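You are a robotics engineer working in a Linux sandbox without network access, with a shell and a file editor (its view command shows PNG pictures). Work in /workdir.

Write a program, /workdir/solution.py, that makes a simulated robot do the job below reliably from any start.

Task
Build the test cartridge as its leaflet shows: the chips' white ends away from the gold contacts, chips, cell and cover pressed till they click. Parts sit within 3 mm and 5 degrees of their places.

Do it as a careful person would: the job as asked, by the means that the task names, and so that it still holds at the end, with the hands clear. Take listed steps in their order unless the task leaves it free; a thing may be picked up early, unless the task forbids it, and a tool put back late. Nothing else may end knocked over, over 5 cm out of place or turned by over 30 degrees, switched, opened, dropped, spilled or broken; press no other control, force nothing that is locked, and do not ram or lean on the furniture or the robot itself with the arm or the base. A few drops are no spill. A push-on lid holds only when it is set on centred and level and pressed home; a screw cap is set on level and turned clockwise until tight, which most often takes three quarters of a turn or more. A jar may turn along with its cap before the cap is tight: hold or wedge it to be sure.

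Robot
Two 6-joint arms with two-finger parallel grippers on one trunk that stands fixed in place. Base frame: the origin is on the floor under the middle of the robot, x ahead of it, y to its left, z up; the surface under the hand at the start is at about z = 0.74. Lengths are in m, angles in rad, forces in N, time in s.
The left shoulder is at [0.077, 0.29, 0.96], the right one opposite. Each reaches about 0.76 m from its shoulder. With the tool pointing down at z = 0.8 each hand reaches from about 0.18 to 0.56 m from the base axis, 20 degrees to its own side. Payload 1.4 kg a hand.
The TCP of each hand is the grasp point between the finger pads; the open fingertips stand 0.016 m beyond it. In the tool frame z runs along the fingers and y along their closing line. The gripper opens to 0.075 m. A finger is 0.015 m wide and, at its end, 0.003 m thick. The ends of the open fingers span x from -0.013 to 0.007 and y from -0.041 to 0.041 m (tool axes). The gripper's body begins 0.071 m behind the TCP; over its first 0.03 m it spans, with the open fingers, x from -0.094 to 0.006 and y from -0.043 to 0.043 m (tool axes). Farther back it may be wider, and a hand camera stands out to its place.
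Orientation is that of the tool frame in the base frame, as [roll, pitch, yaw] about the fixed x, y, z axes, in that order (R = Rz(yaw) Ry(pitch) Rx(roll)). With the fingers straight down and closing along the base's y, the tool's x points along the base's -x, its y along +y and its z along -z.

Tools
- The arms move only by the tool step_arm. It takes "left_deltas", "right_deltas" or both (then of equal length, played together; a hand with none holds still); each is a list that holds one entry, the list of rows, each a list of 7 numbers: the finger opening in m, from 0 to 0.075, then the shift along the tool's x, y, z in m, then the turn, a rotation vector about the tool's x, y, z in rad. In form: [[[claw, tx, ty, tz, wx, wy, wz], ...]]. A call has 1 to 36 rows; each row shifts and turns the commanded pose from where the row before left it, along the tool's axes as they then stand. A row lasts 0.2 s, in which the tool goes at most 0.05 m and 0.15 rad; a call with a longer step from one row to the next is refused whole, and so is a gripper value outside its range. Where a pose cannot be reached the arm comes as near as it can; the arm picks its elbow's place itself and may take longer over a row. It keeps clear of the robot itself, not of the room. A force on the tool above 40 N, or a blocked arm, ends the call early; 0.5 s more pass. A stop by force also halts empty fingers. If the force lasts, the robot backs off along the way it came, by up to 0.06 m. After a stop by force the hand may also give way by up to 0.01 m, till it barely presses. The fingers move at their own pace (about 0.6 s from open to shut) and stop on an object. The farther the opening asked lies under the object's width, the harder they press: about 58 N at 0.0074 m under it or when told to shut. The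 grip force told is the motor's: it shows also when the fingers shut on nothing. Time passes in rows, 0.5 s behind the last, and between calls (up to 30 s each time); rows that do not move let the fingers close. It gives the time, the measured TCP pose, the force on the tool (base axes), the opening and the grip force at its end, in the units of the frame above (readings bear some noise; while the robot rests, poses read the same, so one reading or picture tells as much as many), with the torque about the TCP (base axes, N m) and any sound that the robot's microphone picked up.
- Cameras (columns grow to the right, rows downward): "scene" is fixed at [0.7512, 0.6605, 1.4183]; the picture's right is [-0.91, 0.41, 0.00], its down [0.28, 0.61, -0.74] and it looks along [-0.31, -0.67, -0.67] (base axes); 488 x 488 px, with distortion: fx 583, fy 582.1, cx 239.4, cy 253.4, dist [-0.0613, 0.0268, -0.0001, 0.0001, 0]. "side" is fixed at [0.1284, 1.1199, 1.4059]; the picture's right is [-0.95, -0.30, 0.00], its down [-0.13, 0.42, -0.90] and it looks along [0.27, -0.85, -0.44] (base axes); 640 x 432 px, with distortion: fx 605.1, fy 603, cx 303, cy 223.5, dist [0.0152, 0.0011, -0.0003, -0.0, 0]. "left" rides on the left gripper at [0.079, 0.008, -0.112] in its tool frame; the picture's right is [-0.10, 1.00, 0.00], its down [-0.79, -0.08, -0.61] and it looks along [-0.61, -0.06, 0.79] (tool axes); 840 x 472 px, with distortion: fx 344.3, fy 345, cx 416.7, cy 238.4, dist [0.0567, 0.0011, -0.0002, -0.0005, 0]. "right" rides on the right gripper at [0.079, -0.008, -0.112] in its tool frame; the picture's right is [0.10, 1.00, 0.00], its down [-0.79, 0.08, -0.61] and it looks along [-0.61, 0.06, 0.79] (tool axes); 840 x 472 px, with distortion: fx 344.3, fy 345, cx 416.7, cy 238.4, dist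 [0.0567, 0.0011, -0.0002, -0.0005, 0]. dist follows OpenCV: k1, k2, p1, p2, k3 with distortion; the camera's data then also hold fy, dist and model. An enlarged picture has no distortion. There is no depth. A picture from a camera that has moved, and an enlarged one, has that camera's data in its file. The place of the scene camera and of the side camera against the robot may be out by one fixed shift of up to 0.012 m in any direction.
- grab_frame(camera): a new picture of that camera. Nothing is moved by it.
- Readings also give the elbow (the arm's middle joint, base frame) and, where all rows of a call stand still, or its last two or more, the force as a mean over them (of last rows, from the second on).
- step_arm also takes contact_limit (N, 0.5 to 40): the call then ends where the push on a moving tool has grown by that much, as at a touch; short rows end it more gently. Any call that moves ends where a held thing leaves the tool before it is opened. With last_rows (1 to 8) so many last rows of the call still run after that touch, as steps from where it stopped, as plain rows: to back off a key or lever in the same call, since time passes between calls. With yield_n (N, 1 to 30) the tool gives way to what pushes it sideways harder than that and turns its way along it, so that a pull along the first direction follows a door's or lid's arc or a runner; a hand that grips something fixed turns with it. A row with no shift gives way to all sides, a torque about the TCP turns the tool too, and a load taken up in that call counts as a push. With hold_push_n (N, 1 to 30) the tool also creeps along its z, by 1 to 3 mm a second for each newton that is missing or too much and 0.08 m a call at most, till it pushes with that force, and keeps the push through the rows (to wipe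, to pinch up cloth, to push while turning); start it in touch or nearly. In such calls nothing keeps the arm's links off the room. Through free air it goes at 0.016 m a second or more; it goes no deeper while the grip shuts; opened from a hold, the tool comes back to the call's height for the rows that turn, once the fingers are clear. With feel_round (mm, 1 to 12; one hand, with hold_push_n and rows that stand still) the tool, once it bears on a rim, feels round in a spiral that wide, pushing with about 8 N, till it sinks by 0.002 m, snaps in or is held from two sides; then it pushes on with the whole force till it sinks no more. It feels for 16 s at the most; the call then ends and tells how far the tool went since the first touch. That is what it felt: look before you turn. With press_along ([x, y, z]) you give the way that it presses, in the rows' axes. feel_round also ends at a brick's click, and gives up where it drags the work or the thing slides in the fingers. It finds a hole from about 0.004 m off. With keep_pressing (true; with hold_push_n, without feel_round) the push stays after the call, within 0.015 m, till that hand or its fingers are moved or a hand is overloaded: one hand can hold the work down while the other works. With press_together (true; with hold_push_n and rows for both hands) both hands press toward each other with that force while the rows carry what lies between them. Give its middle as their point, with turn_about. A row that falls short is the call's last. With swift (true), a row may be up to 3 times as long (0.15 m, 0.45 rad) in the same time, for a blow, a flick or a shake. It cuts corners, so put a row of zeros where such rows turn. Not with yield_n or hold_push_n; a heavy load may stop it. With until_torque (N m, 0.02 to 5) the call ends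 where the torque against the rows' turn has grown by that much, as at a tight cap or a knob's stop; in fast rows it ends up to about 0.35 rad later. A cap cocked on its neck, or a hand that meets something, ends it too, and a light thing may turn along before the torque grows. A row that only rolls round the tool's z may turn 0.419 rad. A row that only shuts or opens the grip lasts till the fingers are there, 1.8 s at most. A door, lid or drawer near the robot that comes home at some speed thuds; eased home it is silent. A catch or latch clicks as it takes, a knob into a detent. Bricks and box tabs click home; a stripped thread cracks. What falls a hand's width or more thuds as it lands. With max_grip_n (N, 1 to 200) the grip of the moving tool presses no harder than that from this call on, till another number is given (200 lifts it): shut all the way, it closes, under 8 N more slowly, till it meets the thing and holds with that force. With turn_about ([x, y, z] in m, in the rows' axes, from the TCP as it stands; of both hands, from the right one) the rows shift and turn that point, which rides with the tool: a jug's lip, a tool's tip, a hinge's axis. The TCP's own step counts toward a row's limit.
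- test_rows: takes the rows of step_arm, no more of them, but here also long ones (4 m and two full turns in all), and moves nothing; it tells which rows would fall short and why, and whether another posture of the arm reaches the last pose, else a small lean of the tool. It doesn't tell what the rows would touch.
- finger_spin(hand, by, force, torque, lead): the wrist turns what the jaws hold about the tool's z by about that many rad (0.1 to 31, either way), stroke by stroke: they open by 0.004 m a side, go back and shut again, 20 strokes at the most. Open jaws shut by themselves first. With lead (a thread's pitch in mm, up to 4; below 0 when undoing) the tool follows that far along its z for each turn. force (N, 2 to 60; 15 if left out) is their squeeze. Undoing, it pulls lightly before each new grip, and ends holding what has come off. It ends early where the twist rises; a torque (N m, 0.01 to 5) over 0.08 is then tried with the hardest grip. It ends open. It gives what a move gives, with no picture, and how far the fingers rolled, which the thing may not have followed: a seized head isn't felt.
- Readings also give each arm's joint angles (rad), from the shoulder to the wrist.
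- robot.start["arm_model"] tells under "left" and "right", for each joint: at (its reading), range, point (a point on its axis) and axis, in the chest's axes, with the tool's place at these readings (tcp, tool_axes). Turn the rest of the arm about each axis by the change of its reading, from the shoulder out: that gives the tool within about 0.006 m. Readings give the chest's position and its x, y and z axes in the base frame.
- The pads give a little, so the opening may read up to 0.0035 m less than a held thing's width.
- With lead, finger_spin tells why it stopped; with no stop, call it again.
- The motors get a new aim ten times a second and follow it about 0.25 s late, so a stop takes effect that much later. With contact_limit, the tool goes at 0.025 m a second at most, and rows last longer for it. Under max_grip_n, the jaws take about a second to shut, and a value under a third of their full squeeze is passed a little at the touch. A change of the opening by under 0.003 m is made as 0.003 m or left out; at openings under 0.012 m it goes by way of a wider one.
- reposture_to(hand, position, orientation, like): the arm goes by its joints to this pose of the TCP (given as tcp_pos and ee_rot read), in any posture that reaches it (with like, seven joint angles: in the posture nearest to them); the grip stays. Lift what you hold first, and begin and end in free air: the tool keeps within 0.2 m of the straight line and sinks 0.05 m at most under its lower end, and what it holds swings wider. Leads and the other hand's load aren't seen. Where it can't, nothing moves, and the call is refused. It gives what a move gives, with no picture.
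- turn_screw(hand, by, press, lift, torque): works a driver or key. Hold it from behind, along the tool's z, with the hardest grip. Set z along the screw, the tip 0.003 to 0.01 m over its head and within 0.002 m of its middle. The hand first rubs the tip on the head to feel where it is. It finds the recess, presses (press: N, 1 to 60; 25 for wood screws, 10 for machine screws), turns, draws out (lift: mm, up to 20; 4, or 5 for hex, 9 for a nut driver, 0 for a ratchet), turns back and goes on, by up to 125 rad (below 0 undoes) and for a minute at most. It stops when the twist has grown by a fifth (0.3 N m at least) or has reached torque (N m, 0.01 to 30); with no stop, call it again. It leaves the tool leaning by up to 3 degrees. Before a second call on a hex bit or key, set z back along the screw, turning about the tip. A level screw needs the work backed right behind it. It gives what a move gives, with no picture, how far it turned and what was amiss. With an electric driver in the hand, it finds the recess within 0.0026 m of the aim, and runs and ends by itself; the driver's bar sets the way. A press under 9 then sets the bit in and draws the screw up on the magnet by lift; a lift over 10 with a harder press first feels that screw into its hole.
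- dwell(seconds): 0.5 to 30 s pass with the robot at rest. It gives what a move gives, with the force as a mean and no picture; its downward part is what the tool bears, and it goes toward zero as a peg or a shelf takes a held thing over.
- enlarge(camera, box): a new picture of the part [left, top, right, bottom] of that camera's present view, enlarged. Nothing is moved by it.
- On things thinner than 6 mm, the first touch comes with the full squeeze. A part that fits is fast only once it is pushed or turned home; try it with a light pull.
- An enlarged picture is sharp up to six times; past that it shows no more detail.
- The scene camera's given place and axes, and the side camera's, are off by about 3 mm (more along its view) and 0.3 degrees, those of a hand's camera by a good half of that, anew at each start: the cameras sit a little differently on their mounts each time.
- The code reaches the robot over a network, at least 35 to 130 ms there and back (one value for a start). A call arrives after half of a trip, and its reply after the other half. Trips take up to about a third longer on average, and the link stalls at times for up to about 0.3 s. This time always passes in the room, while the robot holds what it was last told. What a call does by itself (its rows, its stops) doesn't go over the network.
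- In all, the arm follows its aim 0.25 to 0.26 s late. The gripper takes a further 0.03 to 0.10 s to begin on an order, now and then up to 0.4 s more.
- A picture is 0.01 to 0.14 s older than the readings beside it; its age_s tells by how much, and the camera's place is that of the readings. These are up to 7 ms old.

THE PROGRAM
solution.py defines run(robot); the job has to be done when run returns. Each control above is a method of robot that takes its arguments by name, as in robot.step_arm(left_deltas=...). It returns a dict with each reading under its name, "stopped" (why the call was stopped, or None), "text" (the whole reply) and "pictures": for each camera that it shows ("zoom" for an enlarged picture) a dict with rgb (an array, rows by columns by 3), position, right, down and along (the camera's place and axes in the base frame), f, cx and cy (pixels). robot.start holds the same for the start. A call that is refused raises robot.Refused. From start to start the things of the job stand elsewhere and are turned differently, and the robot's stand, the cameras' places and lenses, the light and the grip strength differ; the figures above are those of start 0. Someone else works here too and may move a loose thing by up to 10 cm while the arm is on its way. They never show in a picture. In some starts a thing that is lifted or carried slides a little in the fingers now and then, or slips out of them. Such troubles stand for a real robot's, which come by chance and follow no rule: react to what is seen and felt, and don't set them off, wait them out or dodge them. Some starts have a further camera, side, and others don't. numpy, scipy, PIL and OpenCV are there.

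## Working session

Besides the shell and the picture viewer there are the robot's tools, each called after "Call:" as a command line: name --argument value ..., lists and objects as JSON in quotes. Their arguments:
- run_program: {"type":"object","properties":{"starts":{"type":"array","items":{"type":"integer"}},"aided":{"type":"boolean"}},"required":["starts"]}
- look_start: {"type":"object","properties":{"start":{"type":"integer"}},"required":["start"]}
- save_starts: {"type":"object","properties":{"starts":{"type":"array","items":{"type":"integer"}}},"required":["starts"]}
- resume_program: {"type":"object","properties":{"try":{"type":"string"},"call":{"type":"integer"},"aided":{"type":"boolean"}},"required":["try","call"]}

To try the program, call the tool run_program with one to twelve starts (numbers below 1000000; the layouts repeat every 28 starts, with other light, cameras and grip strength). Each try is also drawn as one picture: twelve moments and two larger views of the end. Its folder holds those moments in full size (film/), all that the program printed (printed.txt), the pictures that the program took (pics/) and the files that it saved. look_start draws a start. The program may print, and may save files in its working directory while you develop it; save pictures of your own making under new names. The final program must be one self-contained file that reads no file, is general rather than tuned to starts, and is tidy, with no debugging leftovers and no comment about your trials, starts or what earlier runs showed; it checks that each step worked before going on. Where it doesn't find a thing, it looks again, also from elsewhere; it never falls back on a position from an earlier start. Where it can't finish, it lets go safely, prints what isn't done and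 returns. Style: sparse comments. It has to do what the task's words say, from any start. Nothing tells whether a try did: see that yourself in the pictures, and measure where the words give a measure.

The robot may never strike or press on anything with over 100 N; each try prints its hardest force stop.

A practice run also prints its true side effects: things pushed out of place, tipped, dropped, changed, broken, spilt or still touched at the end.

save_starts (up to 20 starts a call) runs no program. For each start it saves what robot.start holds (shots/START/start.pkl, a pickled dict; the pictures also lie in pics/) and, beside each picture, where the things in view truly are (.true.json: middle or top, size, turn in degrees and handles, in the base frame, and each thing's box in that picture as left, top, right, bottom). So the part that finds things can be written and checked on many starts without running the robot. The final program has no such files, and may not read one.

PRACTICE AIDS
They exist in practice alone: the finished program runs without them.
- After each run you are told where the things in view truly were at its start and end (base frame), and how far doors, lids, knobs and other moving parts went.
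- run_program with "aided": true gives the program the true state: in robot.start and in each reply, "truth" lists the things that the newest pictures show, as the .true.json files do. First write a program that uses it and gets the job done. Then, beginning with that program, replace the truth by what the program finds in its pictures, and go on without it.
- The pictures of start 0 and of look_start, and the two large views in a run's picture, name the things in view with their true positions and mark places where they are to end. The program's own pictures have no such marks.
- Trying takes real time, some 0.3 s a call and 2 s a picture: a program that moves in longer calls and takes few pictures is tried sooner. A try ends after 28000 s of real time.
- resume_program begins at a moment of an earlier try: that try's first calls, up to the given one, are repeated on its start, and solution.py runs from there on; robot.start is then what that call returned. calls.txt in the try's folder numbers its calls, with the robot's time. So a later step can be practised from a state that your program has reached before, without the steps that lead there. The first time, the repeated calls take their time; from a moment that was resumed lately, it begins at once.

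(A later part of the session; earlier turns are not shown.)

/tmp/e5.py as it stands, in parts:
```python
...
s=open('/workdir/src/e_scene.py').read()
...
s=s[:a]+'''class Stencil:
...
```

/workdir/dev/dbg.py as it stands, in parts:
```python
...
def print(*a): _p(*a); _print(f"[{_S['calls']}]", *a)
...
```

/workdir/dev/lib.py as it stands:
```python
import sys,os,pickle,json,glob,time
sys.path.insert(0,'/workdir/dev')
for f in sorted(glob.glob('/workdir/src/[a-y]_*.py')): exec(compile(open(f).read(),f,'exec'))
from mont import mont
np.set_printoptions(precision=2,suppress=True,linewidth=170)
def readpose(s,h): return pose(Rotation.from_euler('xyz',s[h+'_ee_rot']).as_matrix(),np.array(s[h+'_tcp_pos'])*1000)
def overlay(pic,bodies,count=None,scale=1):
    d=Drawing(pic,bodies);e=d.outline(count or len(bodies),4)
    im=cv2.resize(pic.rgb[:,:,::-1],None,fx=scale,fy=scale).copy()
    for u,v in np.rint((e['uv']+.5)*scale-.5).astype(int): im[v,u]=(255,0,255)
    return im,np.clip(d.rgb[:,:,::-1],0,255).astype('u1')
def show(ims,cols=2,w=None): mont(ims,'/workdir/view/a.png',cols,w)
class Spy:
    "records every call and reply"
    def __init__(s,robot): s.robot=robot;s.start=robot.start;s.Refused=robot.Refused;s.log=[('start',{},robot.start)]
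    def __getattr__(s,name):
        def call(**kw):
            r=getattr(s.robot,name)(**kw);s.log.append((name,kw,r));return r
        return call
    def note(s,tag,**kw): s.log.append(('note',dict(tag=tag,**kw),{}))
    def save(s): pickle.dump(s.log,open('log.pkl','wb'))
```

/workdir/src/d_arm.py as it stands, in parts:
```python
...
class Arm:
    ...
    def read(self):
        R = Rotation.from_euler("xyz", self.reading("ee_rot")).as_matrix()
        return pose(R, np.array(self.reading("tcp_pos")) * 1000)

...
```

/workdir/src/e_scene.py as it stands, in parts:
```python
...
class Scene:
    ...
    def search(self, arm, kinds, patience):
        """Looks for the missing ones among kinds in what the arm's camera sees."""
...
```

```bash
cd /workdir && for s in 100 101 102 104 105 106 108 109 110 111 112; do echo "== $s"; grep -n "coin cell" runs/054_start$s/log.txt | grep "DROP\|FOUND\|HAND\|LAY" | cut -c1-110; done; cat dev/off.py
```

```text
== 100
9:[ 13] FOUND coin cell [ 438.3 -179.   761.5] yaw -0 tilt 1
197:[446]   DROP coin cell [ 456.6 -141.9  789.3] yaw 0 tilt 2
205:[458] FOUND coin cell [ 458.3 -143.2  751.2] yaw -0 tilt 1
== 101
9:[ 13] FOUND coin cell [484.  -76.5 761.3] yaw 0 tilt 1
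171:[406] LAY_DOWN coin cell [482.8 -77.6 776. ] yaw 0 tilt 3 t=556 real=970
177:[429]   DROP coin cell [487.2  26.9 787. ] yaw 13 tilt 3
185:[441] FOUND coin cell [488.5  28.4 751.4] yaw 11 tilt 2
== 102
9:[ 13] FOUND coin cell [ 477.5 -227.4  760.9] yaw 0 tilt 1
176:[439]   DROP coin cell [509.7 -74.6 787.6] yaw 1 tilt 0
182:[449] FOUND coin cell [511.7 -74.2 764.5] yaw -0 tilt 0
== 104
9:[ 13] FOUND coin cell [ 484.4 -270.1  761. ] yaw 0 tilt 1
183:[454]   DROP coin cell [ 518.6 -149.6  787.8] yaw 0 tilt 0
191:[466] FOUND coin cell [ 518.1 -148.2  753.1] yaw 177 tilt 7
== 105
8:[ 11] FOUND coin cell [ 428.9 -176.4  761.1] yaw 0 tilt 1
175:[365]   DROP coin cell [464.5 -24.2 785.4] yaw -0 tilt 0
181:[375] FOUND coin cell [465.3 -23.2 764. ] yaw 0 tilt 0
== 106
9:[ 13] FOUND coin cell [ 484.1 -119.2  761.2] yaw -0 tilt 1
156:[373]   DROP coin cell [517.8  18.9 788.5] yaw 1 tilt 1
164:[385] FOUND coin cell [528.1 -10.  757.9] yaw -121 tilt 180
183:[428] HAND_OVER coin cell [532.4  -7.4 769.9] yaw -120 tilt 179 t=654 real=1089
189:[445] LAY_DOWN coin cell [366.2  43.9 861.3] yaw 107 tilt 90 t=689 real=1142
== 108
9:[ 13] FOUND coin cell [ 473.2 -275.5  761.3] yaw 0 tilt 1
185:[531]   DROP coin cell [ 494.4 -233.   789.3] yaw 1 tilt 4
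193:[543] FOUND coin cell [ 495.7 -231.9  751.1] yaw 91 tilt 0
== 109
9:[ 13] FOUND coin cell [ 476.6 -165.8  761.5] yaw -0 tilt 1
184:[428]   DROP coin cell [ 493.8 -123.9  788.6] yaw 1 tilt 1
192:[440] FOUND coin cell [ 495.1 -125.1  751.1] yaw -89 tilt 0
199:[452] LAY_DOWN coin cell [ 494.1 -125.8  765.3] yaw -89 tilt 1 t=587 real=1034
== 110
9:[ 13] FOUND coin cell [ 445.7 -180.   761.4] yaw 0 tilt 1
164:[342]   DROP coin cell [480.4 -27.  787.2] yaw 0 tilt 0
170:[352] FOUND coin cell [481.6 -27.4 763.4] yaw 0 tilt 1
== 111
10:[ 15] FOUND coin cell [ 480.7 -177.2  761.4] yaw 1 tilt 1
155:[380]   DROP coin cell [ 503.  -115.6  787.4] yaw 1 tilt 1
163:[392] FOUND coin cell [ 508.8 -115.9  751. ] yaw 6 tilt 0
170:[404] LAY_DOWN coin cell [ 509.5 -117.   766.8] yaw 7 tilt 9 t=590 real=985
== 112
9:[ 13] FOUND coin cell [ 493.4 -168.3  762. ] yaw 0 tilt 1
193:[493]   DROP coin cell [ 503.7 -150.6  781.6] yaw 1 tilt 2
202:[506] FOUND coin cell [ 507.5 -147.7  751. ] yaw -88 tilt 0
"offline: a Builder restored from a saved state"
from lib import *
exec(open('/workdir/dev/dbg.py').read().split('_DUMP = False')[0].split('@_wrap(Link')[0])
src=open('/workdir/dev/dbg.py').read()
exec(src[src.index('_KINDS ='):src.index('def _trace')])
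def desc(G):
    lean=np.arcsin(np.clip(G[2,0],-1,1))/DEG
    return 'yaw%4d lean%4d'%(np.arctan2(-G[0,1],G[1,1])/DEG,-lean)
def restore(folder,call): return _restore(None,folder,call)
np.set_printoptions(precision=2,suppress=True,linewidth=170)
def load(path):
    d=pickle.load(open(path,'rb'));p=Picture.__new__(Picture);p.__dict__.update(d['pic']);d['pic']=p
    if p.rgb.ndim<3: p.rgb=cv2.imdecode(p.rgb,1)[:,:,::-1].copy()
    return d
def scene_of(d):
    st=d['state'];S=Scene.__new__(Scene);S.kit=st['kit'];S.fastened=[_KINDS[n] for n in st.get('fastened',[])];S.doubtful=[];S.lost={};S.parts=[];S.arms={}
    for h,(T,w) in st['arms'].items():
        a=Arm.__new__(Arm);a.hand=h;a.T=T;a.width=lambda w=w:w;S.arms[h]=a
    for n,T,b,h in st['parts']:
        p=Part(_KINDS[n],T);p.built=b;p.put(T,h and S.arms[h]);S.parts.append(p)
    part=min([p for p in S.parts if p.kind.name==d['name']] or [Part(_KINDS[d['name']],d['T'])],key=lambda p:norm(gap(p.T,d['T']))) if 'name' in d else None
    return S,part
def others_of(st,but=None):
    B=[(KIT,st['kit'])]+[(_KINDS[n].shape,T) for n,T,b,h in st['parts'] if n!=but]
    for T,w in st['arms'].values(): B+=finger_bodies(T,w)+[(PALM,T)]
    return B
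def refit(d,shape=None,T=None,spread=2,turning=4):
    k=_KINDS[d['name']];m=shift(*k.middle);T=d['T'] if T is None else T
    f=fit_pose([d['pic']],[(shape or k.shape,inv(m))],T@m,variance(spread,spread,turning,turning),others_of(d['state'],d['name']),[r for r in (12,6,3) if r<=2.5*spread]+[1.5,.8,.5]);f.T=f.T@inv(m);return f
__all__=[k for k in list(globals()) if not k.startswith('__')]
```

```bash
cd /workdir && cat > dev/ins.py <<'E'
import sys,re,glob,numpy as np
def vec(s): return np.array(s.replace('[',' ').replace(']',' ').split(),float)
rows=[]
for r in sys.argv[1:]:
    for f in sorted(glob.glob(f'/workdir/runs/{r}_start*/log.txt')):
        L=open(f).read().split('\n')
        for i,l in enumerate(L):
            if ' INSERT ' in l and 'chip' in l:
                name=re.search(r'INSERT (.*?) \[',l).group(1)
                home=mis=bear=after=None; n=0
                for x in L[i+1:]:
                    if re.search(r'PICK|PRESS|INSPECT|RECOVER|INSERT|real',x): break
                    if ' home ' in x and bear is None: home=vec(re.findall(r'\[[^\[\]]*\]',x[5:])[-1]); n+=1
                    if 'misfit' in x:
                        v=vec(re.findall(r'\[[^\[\]]*\]',x[5:])[-1])
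                        if bear is None: mis=v
                        else: after=v
                    if 'bear ' in x: bear='bear True' in x; yaw=float(re.search(r'yaw (-?\d+)',x).group(1)); tl=float(re.search(r'tilt (-?\d+)',x).group(1))
                if bear is not None and after is not None: rows.append((name,bear,n,home,mis,after,yaw,tl))
np.set_printoptions(precision=2,suppress=True,linewidth=170)
for name in ('program chip','picture chip','memory chip','logic chip'):
    R=[r for r in rows if r[0]==name]
    for lab,S in (('click+level',[r for r in R if r[1] and r[5][2]<1.2]),('part',[r for r in R if r[5][2]>=1.2 and abs(r[5][4])<4]),('tipped',[r for r in R if r[5][2]>=1.2 and abs(r[5][4])>=4])):
        if S: print(name,lab,len(S),'home',np.mean([r[3][:2] for r in S],0),'pushed',np.mean([r[4] for r in S],0),'sd',np.std([r[4][:2] for r in S],0),'after',np.mean([r[5] for r in S],0))
for r in rows:
    if r[5][2]>=1.2 and abs(r[5][4])>=4: print(r[0][:7],r[2],r[3][:3],r[4],r[5][[0,2,4]],r[6],r[7])
E
python dev/ins.py 043 047 048 049 050 054
```

```text
program chip click+level 54 home [-0.06 -0.02] pushed [-0.15  0.01  4.81  0.26 -0.21  0.03] sd [0.36 0.08] after [ 0.2   0.04  0.5   0.35 -0.25  0.15]
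program chip part 15 home [0.11 0.01] pushed [ 0.04  0.08  4.69  0.13 -0.23  0.03] sd [0.43 0.1 ] after [ 0.25  0.07  1.45  0.18 -0.6   0.11]
program chip tipped 1 home [0.4 0. ] pushed [ 0.6  0.   4.8  0.3 -0.4 -0.2] sd [0. 0.] after [ 0.4  0.1  2.9  0.9 -7.  -0.2]
picture chip click+level 52 home [-0.1  -0.01] pushed [-0.13  0.05  4.79  0.11 -0.17  0.02] sd [0.31 0.06] after [ 0.23  0.05  0.61  0.08 -0.38  0.09]
picture chip part 12 home [ 0.15 -0.  ] pushed [ 0.16  0.07  4.83  0.23 -0.14  0.02] sd [0.38 0.06] after [ 0.29  0.03  1.96  0.31 -0.17  0.02]
picture chip tipped 7 home [0.29 0.06] pushed [ 0.49  0.01  5.    0.1  -0.37  0.26] sd [0.2  0.03] after [ 0.74  0.01  2.96  0.   -6.51  0.  ]
memory chip click+level 50 home [ 0.01 -0.05] pushed [-0.04  0.03  4.88 -0.07 -0.14 -0.  ] sd [0.24 0.06] after [ 0.32  0.02  0.4   0.   -0.25  0.05]
memory chip part 12 home [0.03 0.02] pushed [ 0.25 -0.03  4.97  0.17 -0.18 -0.02] sd [0.33 0.06] after [ 0.44  0.02  2.11  0.43 -0.58 -0.07]
memory chip tipped 9 home [ 0.23 -0.1 ] pushed [ 0.58  0.01  4.97  0.04 -0.23  0.01] sd [0.27 0.03] after [ 0.9   0.    2.87  0.1  -7.33 -0.01]
logic chip click+level 57 home [-0.02  0.02] pushed [ 0.12  0.02  4.76  0.42 -0.29  0.  ] sd [0.35 0.15] after [ 0.4   0.08  0.38  0.39 -0.1  -0.05]
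logic chip part 12 home [0.11 0.01] pushed [ 0.27 -0.02  4.79  0.38 -0.28  0.03] sd [0.27 0.11] after [ 0.38  0.02  1.72  0.11 -0.12 -0.02]
logic chip tipped 1 home [ 0.2 -0.2] pushed [ 0.4  0.   5.3  0.   0.  -0.3] sd [0. 0.] after [  1.4   0.    3.   -1.2 -13.8  -0.2]
program 1 [0.4 0.  1.4] [ 0.6  0.   4.8  0.3 -0.4 -0.2] [ 0.4  2.9 -7. ] -0.0 164.0
memory  1 [0.3 0.2 2.2] [ 0.6  0.   4.9 -0.  -0.1 -0.2] [ 0.9  3.6 -9.8] -2.0 159.0
logic c 1 [ 0.2 -0.2  1.1] [ 0.4 -0.   5.3 -0.  -0.  -0.3] [  1.4   3.  -13.8] -3.0 154.0
memory  1 [ 0.3  0.1 -0.4] [ 0.4 -0.   5.1 -0.1 -0.1  0.4] [ 1.   2.5 -7. ] 0.0 159.0
memory  1 [0.5 0.2 1. ] [ 0.7  0.   4.9 -0.  -0.4 -0.2] [ 1.2  2.6 -7.5] -0.0 154.0
picture 1 [ 0.1 -0.1 -0.3] [ 0.6  0.   5.1  0.1 -0.2  0.5] [ 0.9  3.  -6.9] 0.0 154.0
picture 1 [ 0.4 -0.1  0.3] [ 0.3  0.   5.1 -0.2 -0.4  0.2] [ 0.7  3.  -6.1] 0.0 159.0
memory  1 [ 0.5 -0.4 -0.5] [ 0.8  0.   4.6  0.1 -0.1  0.1] [ 0.7  2.6 -5.5] -0.0 160.0
memory  1 [ 0.4 -0.2 -0.6] [ 1.  -0.   4.8  0.2 -0.4  0.1] [ 1.2  3.  -8. ] -1.0 154.0
picture 1 [ 0.4 -0.1  0.8] [ 0.2  0.1  5.1  0.1 -0.3  0.1] [ 0.6  3.  -7.5] 0.0 159.0
memory  1 [-0.3 -0.1 -0.2] [ 0.4  0.1  4.9  0.1 -0.2 -0.2] [ 0.9  3.3 -8.3] 0.0 155.0
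picture 1 [ 0.4  0.2 -0.3] [ 0.7  0.   5.2  0.1 -0.4  0.5] [ 0.8  3.3 -5.5] -0.0 154.0
memory  1 [-0.2 -0.4  0.1] [ 0.   0.   5.2  0.2 -0.3  0.2] [ 0.5  2.3 -6.4] 1.0 154.0
memory  1 [ 0.4 -0.2  0.3] [ 0.7  0.   5.4 -0.1 -0.3 -0. ] [ 1.1  3.2 -6.4] 1.0 155.0
picture 1 [ 0.1  0.2 -0.3] [ 0.3 -0.   5.1  0.2 -0.3  0.1] [ 0.8  2.6 -7.1] 0.0 154.0
memory  1 [ 0.2 -0.1  0.1] [ 0.6 -0.   4.9 -0.  -0.2 -0.1] [ 0.6  2.7 -7.1] 0.0 165.0
picture 1 [0.3 0.3 0. ] [ 0.6  0.   4.7  0.1 -0.6  0.2] [ 0.7  2.7 -6.8] -0.0 159.0
picture 1 [0.3 0.  0.1] [ 0.7  0.   4.7  0.3 -0.4  0.2] [ 0.7  3.1 -5.7] 0.0 150.0
```

```bash
cd /workdir && cat src/d_arm.py
```

```text
# ---------------------------------------------------------------- the robot

class Link:
    """The robot's controls and its latest readings."""

    def __init__(self, robot):
        self.robot, self.readings, self.clicks = robot, dict(robot.start), 0

    def call(self, control, **arguments):
        reply = getattr(self.robot, control)(**arguments)
        self.readings.update(reply)
        self.clicks += bool(re.search("heard:.*(snap|click)", reply["text"]))
        return reply


class Camera:
    def __init__(self, link, name):
        self.link, self.name = link, name
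        self.lens = link.robot.start["pictures"][name]
        self.first = Picture.of(self.lens)

    def shoot(self, T, focus=None):
        """A picture from pose T: all of the view, or enlarged round the points in focus."""
        if focus is None:
            shot = self.link.call("grab_frame", camera=self.name)["pictures"][self.name]
        else:
            C = apply(inv(T), focus)
            xy = (C[:, :2] / np.maximum(C[:, 2:], 20)).clip(-1.5, 1.5)
            if self.lens.get("dist") is not None:
                xy *= 1 + self.lens["dist"][0] * (xy ** 2).sum(1, keepdims=True)
            uv = xy * self.lens["f"] + [self.lens["cx"], self.lens["cy"]]
            size = np.array([self.first.w, self.first.h])
            half = size / 2 * np.clip((np.ptp(uv, axis=0) / size).max(), 1 / 6, 0.99)
            middle = ((uv.min(0) + uv.max(0)) / 2).clip(half, size - half)
            box = np.r_[middle - half, middle + half].round(1).tolist()
            shot = self.link.call("enlarge", camera=self.name, box=box)["pictures"]["zoom"]
        pic = Picture.of(shot)
        pic.T, pic.camera = T, self.name
        return pic


class ArmError:
    """A Gaussian process over the arm's postures for how far the tool is from its reading."""

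    PLAY = 0.12

    def __init__(self, hand):
        self.hand, self.sightings = hand, []

    def features(self, T):
        q = joints_for(self.hand, T)
        if np.isnan(q).any():
            q = joints_for(self.hand, shift(*(0.1 * ([60, 300 * HANDS[self.hand], 960] - T[:3, 3]))) @ T)
        q = np.nan_to_num(q)
        _, points, axes = forward(self.hand, q)
        J = np.c_[np.cross(axes, T[:3, 3] - points) * DEG, axes].T
        lever = np.linalg.norm(T[:2, 3] - points[:, :2], axis=1) / 400
        tool = np.kron(np.diag([2.0, 2.0]), T[:3, :3])
        frame = np.diag([8, 8, 4, 0.3, 0.3, 0.6])
        frame[:2, 5] = np.array([-T[1, 3], T[0, 3] - 500]) * 0.6 * DEG
        return q, J, np.c_[0.7 * J, 0.7 * (J * lever)[:, 1:4], tool, frame]

    @staticmethod
    def kernel(a, b):
        near = np.exp(-0.5 * ((a[0] - b[0]) ** 2).sum() / 0.7 ** 2)
        return a[2] @ b[2].T + near * 0.25 ** 2 * a[1] @ b[1].T

    def learn(self, read, true, cov):
        f, error = self.features(read), gap(read, true)
        noise = cov + self.PLAY ** 2 * f[1] @ f[1].T + variance(0.2, 0.2, 0.05, 0.05)
        kept = [s for s in self.sightings for apart in [norm(s[0][0] - f[0])]
                if (apart > 0.08 or np.trace(s[2]) < 0.5 * np.trace(noise))
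                and norm((s[1] - error) * [1, 1, 1, 3, 3, 3]) < 7 + 30 * apart]
        self.sightings = kept[-29:] + [(f, error, noise)]
        self.inverse = np.linalg.inv(np.block([
            [self.kernel(a[0], b[0]) + a[2] * (a is b) for b in self.sightings] for a in self.sightings]))

    def at(self, T):
        """The error to expect at the reading T, and its covariance."""
        f = self.features(T)
        cov = self.kernel(f, f) + self.PLAY ** 2 * f[1] @ f[1].T
        if not self.sightings:
            return np.zeros(6), cov
        K = np.hstack([self.kernel(f, s[0]) for s in self.sightings])
        gain = K @ self.inverse
        return gain @ np.concatenate([s[1] for s in self.sightings]), cov - gain @ K.T


class Arm:
    """T is where the tool truly is, as far as known; aim is the pose last commanded."""

    SETTLING = 0.007  # rad a row: how fast the links take up a change in their errors

    def __init__(self, link, hand):
        self.link, self.hand = link, hand
        self.camera, self.error = Camera(link, hand), ArmError(hand)
        self.aim = self.T = self.read()
        self.claw = self.width()
        self.mount = inv(self.T) @ self.camera.first.T
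        self.drift = np.zeros(6)  # the error to expect over the kit
        self.cut_short = self.adrift = False  # a move cut short leaves the robot's own aim in doubt

    def reading(self, name):
        return self.link.readings[f"{self.hand}_{name}"]

    def read(self):
        R = Rotation.from_euler("xyz", self.reading("ee_rot")).as_matrix()
        return pose(R, np.array(self.reading("tcp_pos")) * 1000)

    def width(self):
        return self.reading("gripper_width") * 1000

    def lift_force(self):
        return self.reading("wrist_force")[2]

    def shoot(self, focus=None):
        return self.camera.shoot(self.T @ self.mount, focus)

    def calibrate(self):
        """Finds how the camera sits on the hand from the fingertips in its picture."""
        pic = self.camera.shoot(self.mount, lattice((-8, 8, -48, 48, -20, 20), 100))
        fit = fit_pose([pic], finger_bodies(np.eye(4), self.width(), 1), np.eye(4),
                       variance(1.6, 1.6, 0.1, 0.1), [], (5, 2, 1, 0.5))
        if fit.sure():
            self.mount = inv(fit.T) @ self.mount

    def ease(self, T):
        true = shift(*-self.drift[:3]) @ T
        return np.minimum(ease(self.hand, true), ease(self.hand, swivelled(true, -self.drift[3:])))

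    def inward(self):
        """The level direction from the tool to the shoulder."""
        way = np.r_[[60, 300 * HANDS[self.hand]] - self.T[:2, 3], 0]
        return way / norm(way)

    def downward(self, spot):
        """The way to command for a push straight down on a spot.

        Under load the soft arm lets the fingertips run outward and away from the wrist.
        """
        aside = 0.25 * self.inward()[:2] + ((self.T @ WRIST)[:2] - spot[:2]) / 120
        return np.r_[aside * min(1, 0.6 / norm(aside)), -1]

    def doubt(self):
        return self.error.at(self.read())[1]

    def seen_at(self, T, cov):
        self.error.learn(self.read(), T, cov)
        self.T = T
        self.drift = self.error.at(tool_pose((500, 100 * HANDS[self.hand], 800), 0, 20))[0]

    def reading_for(self, T):
        return nudged(T, -self.error.at(nudged(T, -self.error.at(T)[0]))[0])

    def follow(self, path, claw=None, **options):
        """Moves through true poses, one a row."""
        self.claw = self.claw if claw is None else claw
        first, last = gap(self.T, self.aim), gap(path[-1], self.reading_for(path[-1]))
        aims = [nudged(T, first + (last - first) * (k + 1) / len(path)) for k, T in enumerate(path)]
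        return self.command(aims, **options)

    def settle(self, aim, back):
        """Comes to an aim slowly and always from one side, so that the joints' play repeats."""
        start = shift(*back) @ aim
        aside = shift(*4 * np.cross(self.inward(), [0, 0, 1]) + [0, 0, 3]) @ start
        rise = [shift(*back) @ self.aim] if gap(self.aim, start)[:3] @ back > 0 else []
        return self.command([*rise, aside, *between(aside, start, 2, 5), *between(start, aim, 2.4, 5)])

    def push(self, d, steps=1, **options):
        return self.command([shift(*np.multiply(d, (k + 1) / steps)) @ self.aim for k in range(steps)],
                            **options)

    def bear(self, way, force, steps):
        """Pushes harder step by step, till the force is reached or something clicks."""
        clicks, rest = self.link.clicks, self.lift_force()
        for step in steps:
            stopped = self.push(step * way, 2)["stopped"]
            if stopped or self.link.clicks > clicks or self.lift_force() - rest > force:
                break

    def rows_to(self, aims):
        """Rows through the aims, slower where the arm is so stretched that its errors change fast."""
        poses, rows, owed = np.array([self.aim, *aims]), [], 0
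        errors = joints_for(self.hand, swivelled(poses, self.drift[3:])) - joints_for(self.hand, poses)
        changes = np.nan_to_num(np.abs(np.diff(errors, axis=0)).max(1) / self.SETTLING, nan=4).clip(0, 12)
        for target, change in zip(aims, changes):
            steps = between(self.aim, target, 48, 8.3, max(1, int(owed + change - 2)))
            owed = max(0, owed + change - len(steps))
            for T in steps:
                d = inv(self.aim) @ T
                step = np.r_[(d[:3, 3] / 1000).round(4), rotvec(d).round(3)]
                rows.append([round(float(np.clip(self.claw, 0, 75)) / 1000, 4), *step.tolist()])
                self.aim = self.aim @ pose(rot(step[3:]), step[:3] * 1000)
        return rows

    def command(self, aims, **options):
        rows, before = self.rows_to(aims), self.read()
        play = gap(before, self.T) - self.error.at(before)[0]
        for k in range(0, len(rows), 36):
            reply = self.link.call("step_arm", **{f"{self.hand}_deltas": [rows[k:k + 36]]}, **options)
            self.cut_short = bool(reply["stopped"]) or "out of reach" in reply["text"]
            if self.cut_short:
                self.aim, self.adrift = self.read(), True
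                break
        play *= np.exp(-(norm(gap(before, self.read())[:3]) / 25) ** 2)
        self.T = nudged(self.read(), self.error.at(self.read())[0] + play)
        return reply

    def restate_aim(self):
        """In free air: makes the robot's aim the same as ours again."""
        with contextlib.suppress(self.link.robot.Refused):
            self.link.call("reposture_to", hand=self.hand, like=self.reading("joint angles"),
                           position=(self.aim[:3, 3] / 1000).tolist(),
                           orientation=Rotation.from_matrix(self.aim[:3, :3]).as_euler("xyz").tolist())
            self.T, self.adrift = nudged(self.read(), self.error.at(self.read())[0]), False

    def go(self, T, claw=None, step=25, **options):
        return self.follow(between(self.T, T, step, 7), claw, **options)

    def grip(self, claw, **options):
        self.claw = claw
        return self.command([self.aim], **options)
```

```bash
cd /workdir && cat >> dev/ins.py <<'E'
print('by pushed x')
for lo in np.arange(-1.25,1.1,.2):
    S=[r for r in rows if lo<=r[4][0]<lo+.2]
    if S: print('%.2f'%(lo+.1),len(S),'level',sum(r[5][2]<1.2 for r in S),'tipped',sum(r[5][2]>=1.2 and abs(r[5][4])>=4 for r in S), 'yaw90', sum(abs(r[6])>45 for r in S))
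E
python dev/ins.py 043 047 048 049 050 054 | sed -n '/by pushed/,$p'
```

```text
by pushed x
-1.15 1 level 1 tipped 0 yaw90 1
-0.95 2 level 1 tipped 0 yaw90 1
-0.75 8 level 8 tipped 0 yaw90 5
-0.55 14 level 12 tipped 0 yaw90 10
-0.35 41 level 38 tipped 0 yaw90 28
-0.15 49 level 43 tipped 0 yaw90 38
0.05 61 level 47 tipped 1 yaw90 42
0.25 46 level 34 tipped 3 yaw90 27
0.45 31 level 19 tipped 3 yaw90 17
0.65 25 level 10 tipped 9 yaw90 13
0.85 2 level 0 tipped 1 yaw90 1
1.05 2 level 0 tipped 1 yaw90 1
```

```bash
cd /workdir && awk -F'[][]' '$2+0>=160 && $2+0<=260' runs/049_start76/log.txt | cut -c1-190; sed -n 1,236p src/f_plan.py
```

```text
[166]   home 2 [-0.5  1.6  3.1] [ 0.1  0.3 -0.   0.   0.4 -0.1] look 0.81
[168]   misfit [0.2 5.1 0.2] [ 0.1 -0.   5.1  0.2  0.1 -0.1]
[180]   bear False [2. 0. 6.] [ 3.  2. 13.] [ 2.  1. 17.] [ 1.  1. 22.] [-2. -1. 26.] [-1. -0. 30.] grip 52 [502.9 -77.8 786. ] yaw 0 tilt 165
[181]   *** heard: snap
[183] misfit [0.2 1.6 3.4] [ 0.1 -0.   1.6 -0.1 -3.4 -0.1]
[183] PRESS memory chip [503.8 -78.  761.5] yaw 0 tilt 3 t=223 real=440
[189]   home 2 [-0.6  1.9  2.5] [-0.2 -0.2  0.6  0.2 -0.1 -0.1] look 0.88
[201]   bear False [-3. -0.  1.] [6. 2. 9.] [ 4.  0. 13.] [ 1.  0. 18.] [ 0.  0. 22.] [-1. -2. 26.] grip 0 [503.7 -79.4 787.5] yaw 90 tilt 160
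[203]   misfit [0.5 0.1 0.2] [ 0.4 -0.1  0.1  0.2 -0.1 -0.4]
[207]   home 2 [-1.6  2.4  2.7] [-0.3  0.3  0.7  0.   0.  -0. ] look 0.88
[221]   bear False [-1.  0.  1.] [4. 2. 9.] [ 3.  2. 12.] [ 2.  1. 16.] [ 1.  0. 20.] [-0. -1. 25.] [-1. -2. 28.] grip 0 [504.  -77.7 789.3] yaw 90 tilt 160
[223]   misfit [0.6 0.1 0.3] [ 0.4 -0.   0.1  0.3 -0.1 -0.6]
[227]   home 2 [-0.9  2.7  3.7] [ 0.1 -0.3 -0.7 -0.  -0.1 -0. ] look 0.87
[243]   bear False [0. 1. 1.] [ 4.  1. 10.] [ 4.  1. 13.] [ 2.  0. 19.] [ 0. -1. 23.] [-2. -1. 26.] [-3. -4. 29.] [-1. -2. 30.] grip 0 [503.  -78.5 787.8] yaw 90 tilt 160
[245]   misfit [0.6 0.1 0.3] [ 0.4 -0.   0.1  0.3 -0.1 -0.9]
[245] PICK picture chip [524.8  14.3 751.2] yaw -164 tilt 0 t=285 real=551
[249]   close left w 36.5 [523.5  16.6 771. ] yaw -73 tilt 155
[253]   home 2 [1.4 3.  1.7] [-0.6 -1.   0.5 -0.3  0.  -0.1] look 0.84
[256]   gripped 35.6 [-1.  -1.4  0.2 -0.2  0.1 -0.2]
[258] LAY_DOWN picture chip [521.8  12.8 764.1] yaw -164 tilt 0 t=305 real=576
# ---------------------------------------------------------------- choosing grips and places

def shortfall(value, wanted):
    return np.maximum(wanted - value, 0)


def cheapest(costs, count):
    order = np.argsort(costs)[:count]
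    return order[np.isfinite(costs[order])]


def crowding(room):
    return np.where(room > -3, 0.25 * shortfall(room, 4) + 3 * shortfall(room, 1.5), np.inf)


def viewpoint(spot, distance):
    """The hand and the tool pose that show a spot best, well clear of the fingers."""
    back = shift(*-(EYE + distance * np.array([-0.37, 0, 0.93])))
    options = [(8 * shortfall(ease(hand, T), 0.3) + abs(lean - 5) / 30 + abs(yaw) / 60
                + 0.01 * shortfall(side * T[1, 3], 50) + 0.05 * shortfall(T[0, 3], 250), hand, T)
               for hand, side in HANDS.items() for yaw in range(-45, 46, 15)
               for lean in range(-15, 36, 5) for T in [tool_pose(spot, yaw, lean) @ back]]
    return min(options, key=lambda option: option[0])[1:]


class Planner:
    SPARE_TO_TAKE, SPARE_TO_LEAVE = 10, 5.5  # how much wider than the part the fingers open
    REGRIP, HANDOVER = 3, 6

    def __init__(self, scene):
        self.scene = scene

    def reach_cost(self, hand, tools):
        """How awkward it is for a hand to work from above at tool poses; infinite if it can't."""
        arm = self.scene.arms[hand]
        room = np.minimum(arm.ease(tools), arm.ease(shift(z=25) @ tools))
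        down, view = -tools[..., 2, 2], tools[..., 2, :3] @ EYE / norm(EYE)
        cost = (10 * shortfall(room, 0.25) + 30 * shortfall(room, 0.13) + 2 * (1 - down)
                + 6 * shortfall(view, 0.55))
        return np.where((room > 0.003) & (down > 0.62), cost, np.inf)

    def work_cost(self, hand, tools, widths, spare, solids, own=()):
        """reach_cost, plus a cost for coming near things with the fingers open or shut."""
        cost = self.reach_cost(hand, tools)
        ok = np.flatnonzero(np.isfinite(cost))
        wide, shut = (hand_points(tools[ok], widths[ok] + extra) for extra in (spare, 0))
        room = np.minimum(clearance(wide, solids), clearance(shut, solids))
        room = np.minimum(room, 2 * clearance(wide, own))
        P = apply(inv(self.scene.kit), wide)
        near_leaflet = (P[..., 0] - LEAFLET_FOOT - 0.5 * (P[..., 2] - TABLE)).max(-1)
        cost[ok] += crowding(room) + 0.12 * np.maximum(near_leaflet, 0)
        return cost

    def grip_cost(self, hand, part, T, spare, grips=None):
        """The cost of holding the part at T: with each grip of its kind, or as it is held now."""
        kind = part.kind
        grips, widths = grips or (kind.grips, kind.widths)
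        return self.work_cost(hand, T @ grips, widths, spare, self.scene.solids(part),
                              solids_at(T, kind.boxes))

    def seat_cost(self, hand, part, grips=None):
        """The cost of pushing the part home with each grip, or of setting it on with a given one."""
        kind = part.kind
        T = self.scene.seat(kind) @ shift(z=kind.proud * (1 if grips else 0.5))
        grips = grips or (kind.holds, kind.widths)
        askew = (T @ grips[0])[:, :2] @ WRIST - T[:2, 3]
        return (self.grip_cost(hand, part, T, self.SPARE_TO_LEAVE, grips)
                + bool(kind.presses) * (np.linalg.norm(askew, axis=1) / 75) ** 2)

    @staticmethod
    def present_grip(part):
        return inv(part.held)[None], np.array([part.arm.width() + 1])

    def free_places(self, part, rest=np.eye(4)):
        """Poses in which the part would lie on the mat or the table with room all round."""
        kit, kind = self.scene.kit, part.kind
        places = np.array([kit @ shift(x, y) @ turn(z=yaw) for x in range(-215, 70, 35)
                           for y in range(-245, 246, 35) for yaw in range(0, 360, 15)])
        x0, x1, y0, y1 = kind.bounds[:4] + [-17, 17, -17, 17]
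        P = np.swapaxes(places[:, :3, :3] @ lattice((x0, x1, y0, y1, 2, 13), 13).T + places[:, :3, 3:], 1, 2)
        ground = self.scene.ground(P)
        places[:, 2, 3] = ground[:, 0]
        P[..., 2] += ground - kit[2, 3]
        ok = (np.ptp(ground, axis=1) == 0) & (P[..., 0].min(1) > 250)
        ok &= apply(inv(kit), P)[..., 0].max(1) < LEAFLET_FOOT
        places = places[ok][clearance(P[ok], self.scene.solids(part)) > 0]
        return places @ shift(z=-apply(rest, kind.corners)[:, 2].min()) @ rest

    def on_flat(self, hand, places, grips, widths):
        """For each place and grip: the cost of holding the part there on bare ground."""
        room = 2.5 * hand_points(grips, widths)[..., 2].min(-1)
        return self.reach_cost(hand, places[:, None] @ grips) + crowding(room)

    def onward(self, part, places, at_seat):
        """For each place: the cost of taking the part from there to its seat."""
        kind, best = part.kind, np.full(len(places), np.inf)
        for hand in HANDS:
            k = cheapest(at_seat[hand] + kind.costs, 40)
            costs = self.on_flat(hand, places, kind.grips[k], kind.widths[k])
            best = np.minimum(best, (costs + at_seat[hand][k] + kind.costs[k]).min(1, initial=np.inf))
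        return best

    def pick(self, part):
        """For each hand, the cost of each grip on the part as it lies, with all that follows."""
        kind = part.kind
        at_seat = {hand: self.seat_cost(hand, part) for hand in HANDS}
        height = self.scene.height(kind, part.T)
        T = shift(z=-height * (height < 3 and abs(part.T[2, 2]) > 0.99)) @ part.T
        here = {hand: self.grip_cost(hand, part, T, self.SPARE_TO_TAKE) + kind.costs for hand in HANDS}
        from_below = kind.grips[:, 2, 2]
        passing = self.HANDOVER + 15 * shortfall(from_below, 0.4)
        total = {hand: here[hand] + np.where(from_below > -0.3, passing, at_seat[hand]) for hand in HANDS}
        if min(total[hand].min() for hand in HANDS) > self.REGRIP:
            places = self.free_places(part)
            onward = self.onward(part, places, at_seat)
            for hand in HANDS:
                k = cheapest(here[hand], 80)
                costs = self.on_flat(hand, places, kind.holds[k], kind.widths[k]) + onward[:, None]
                total[hand][k] = np.minimum(total[hand][k],
                                            here[hand][k] + self.REGRIP + costs.min(0, initial=np.inf))
        return total

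    def place_to_lay(self, part, rest=None):
        """Where to lay the held part, upright for a better grip or else in a given rest; the cost."""
        hand, grip = part.arm.hand, self.present_grip(part)
        lying = np.eye(4) if rest is None else rest
        tips = hand_points(lying @ grip[0][0], grip[1][0])[:, 2].min()
        drop = shortfall(tips, apply(lying, part.kind.corners)[:, 2].min() + 0.6)
        places = shift(z=drop) @ self.free_places(part, lying)
        costs = self.reach_cost(hand, places @ grip[0][0]) + (drop if drop < 5 else np.inf)
        costs += np.linalg.norm(places[:, :2, 3] - part.T[:2, 3], axis=1) / 400
        if rest is None:
            costs += self.onward(part, places, {h: self.seat_cost(h, part) for h in HANDS})
        options = [(costs[k] - self.reach_cost(hand, places[k] @ grip[0][0])
                    + self.grip_cost(hand, part, places[k], self.SPARE_TO_LEAVE, grip)[0], places[k])
                   for k in cheapest(costs, 15)]
        return min(options, key=lambda option: option[0], default=(np.inf, None))

    def press(self, part, last):
        """The hand, pose and opening at which both fingertips bear on the seated part.

        The wrist is soft, so the push runs along the line from it to the fingertips.
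        """
        kind = part.kind
        top = self.scene.seat(kind) @ shift(z=kind.top)
        tools, widths = map(np.array, zip(*[(top @ turn(z=yaw + flip) @ tip, width) for yaw, width in kind.presses
                                            for flip in (0, 180) for tip in TIPS]))
        askew = tools[:, :2, :] @ WRIST - top[:2, 3]
        tools[:, :2, 3] += 0.04 * askew
        change = np.linalg.norm(tools[:, :3, :3] - last.T[:3, :3], axis=(1, 2))
        costs = {hand: self.work_cost(hand, tools, widths, 0, self.scene.solids(part))
                 + (np.linalg.norm(askew, axis=1) / 35) ** 2
                 + (0.4 * change if hand == last.hand else 1.5) for hand in HANDS}
        hand = min(costs, key=lambda h: costs[h].min())
        return hand, tools[costs[hand].argmin()], widths[costs[hand].argmin()]

    def sweep(self, part):
        """The hand, first pose and shift with which shut fingers push the part into the open."""
        corners, middle, solids = apply(part.T, part.kind.corners), part.middle(), self.scene.solids(part)
        tips = np.array([turn(z=yaw) @ tip for yaw in range(-60, 61, 30) for tip in TIPS[7::3]])
        low, options = corners[:, 2].min(), [(np.inf, None, None, None)]
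        for angle, level in itertools.product(range(0, 360, 30), np.arange(low + 2.5, corners[:, 2].max() - 2, 2.5)):
            way = turn(z=angle)[:3, 0]
            behind = ((middle - corners) @ way).max() + 8
            goal = apply(shift(*(behind + 6) * way + [0, 0, 5]) @ part.T, lattice(part.kind.bounds, 8))
            there = shortfall(clearance(goal, solids), 12) + abs(goal[:, 0].mean() - 400) / 50 + (level - low) / 3
            tools = shift(*(middle - behind * way)[:2], level) @ tips
            for hand in HANDS:
                costs = np.max([self.work_cost(hand, shift(*s * way) @ tools, np.zeros(len(tools)), 0, solids)
                                for s in np.linspace(0, behind + 12, 4)], 0)
                options.append((costs.min() + there, hand, tools[costs.argmin()], (behind + 12) * way))
        return min(options, key=lambda option: option[0])[1:]

    def hold_down(self, part, hand):
        """A pose in which that hand's shut fingertips bear on the mat, near the held part."""
        kit, holder = self.scene.kit, part.arm
        tools = np.array([kit @ shift(x, y) @ turn(z=yaw) @ tip for x in range(-90, 91, 15)
                          for y in range(-255, 256, 15) for yaw in range(-90, 91, 30) for tip in TIPS[7::2]])
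        way = tools[:, :3, 3] - part.middle()
        tools = tools[(HANDS[hand] * way[:, 1] > 50) & (np.linalg.norm(way, axis=1) < 320)]
        costs = np.linalg.norm(tools[:, :3, 3] - part.middle(), axis=1) / 30 + self.reach_cost(hand, tools)
        costs += (np.linalg.norm(tools[:, :2] @ WRIST - tools[:, :2, 3], axis=1) / 50) ** 2
        busy = np.vstack([hand_points(holder.T, holder.width()), apply(holder.T, CAMERA_ROOM)])
        busy, solids = cKDTree(np.vstack([busy, busy + [0, 0, 30]])), self.scene.solids()
        for k in cheapest(costs, None):
            P = np.vstack([hand_points(tools[k], 0), apply(tools[k], CAMERA_ROOM)])
            if busy.query(P)[0].min() > 42 and clearance(P + [0, 0, 8], solids[:1] + solids[2:]) > 8:
                return tools[k]

    def taking_grips(self, part, taker):
        """For each grip: the cost for the other hand to take the held part so and go on with it."""
        kind, (giving, width) = part.kind, self.present_grip(part)
        costs = kind.costs + 4 * shortfall(-kind.holds[:, 2, 2], 0.95)
        if kind is not UNREAD_CHIP:
            costs += np.minimum(self.seat_cost(taker, part), self.REGRIP)
        facing = kind.holds[:, :3, 2] @ giving[0, :3, 2] < -0.2
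        costs[~facing | (kind.holds[:, 2, 2] > -0.8)] = np.inf
        giver = cKDTree(hand_points(giving[0], width[0]))
        for k in np.flatnonzero(np.isfinite(costs)):
            P = hand_points(kind.holds[k], kind.widths[k] + np.array([0, self.SPARE_TO_TAKE]))
            room = giver.query(P.reshape(-1, 3), distance_upper_bound=20)[0].min()
            costs[k] += crowding(min(room, 20) - 4.5) + crowding(2 * clearance(P[1], solids_at(np.eye(4), kind.boxes)))
        return costs

    def posture_cost(self, hand, tools, middles):
        """How awkward tool poses are for a hand that meets the other one at middles."""
        arm = self.scene.arms[hand]
        room = np.minimum(arm.ease(tools), arm.ease(tools @ shift(z=-70)))
        wrist = tools[..., :3, :] @ WRIST
        ok = (room > 0.12) & (HANDS[hand] * (wrist - middles)[..., 1] > 70)
        cost = np.where(ok, 8 * shortfall(room, 0.35), np.inf)
        P = hand_points(tools[ok], np.full(ok.sum(), 50))[:, ::3]
        cost[ok] += np.where((P[..., 2].min(1) > self.scene.kit[2, 3] + 38) & (P[..., 0].min(1) > 200),
                             0, np.inf)
        return cost

    def meeting(self, part, taker):
        """A pose for the held part in the air, and the grip with which the other hand takes it."""
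        kind, level = part.kind, self.scene.kit[2, 3]
        grip_costs = self.taking_grips(part, taker)
        turns = np.array([pose(R) for R in Rotation.random(2500, random_state=0).as_matrix()])
        poses = np.concatenate([shift(x, y, level + z) @ turns @ shift(*-kind.middle)
                                for x in (320, 370) for y in (-50, 0, 50) for z in (60, 85, 110)])
        middles = poses[:, :3, :] @ np.r_[kind.middle, 1]
        costs = self.posture_cost(part.arm.hand, poses @ inv(part.held), middles) + middles[:, 2] / 50
        costs += 0.3 * np.linalg.norm(poses[:, :3, :3] - part.T[:3, :3], axis=(1, 2))
        near = np.flatnonzero(np.isfinite(costs))
        options = [(np.inf, None, None)]
        for k in cheapest(grip_costs, None):
            if grip_costs[k] + costs.min() > min(option[0] for option in options) - 1:
                break
            total = costs[near] + self.posture_cost(taker, poses[near] @ kind.holds[k], middles[near])
            options += [(total[i] + grip_costs[k], poses[near[i]], k) for i in cheapest(total, 1)]
        return min(options, key=lambda option: option[0])[1:]
```

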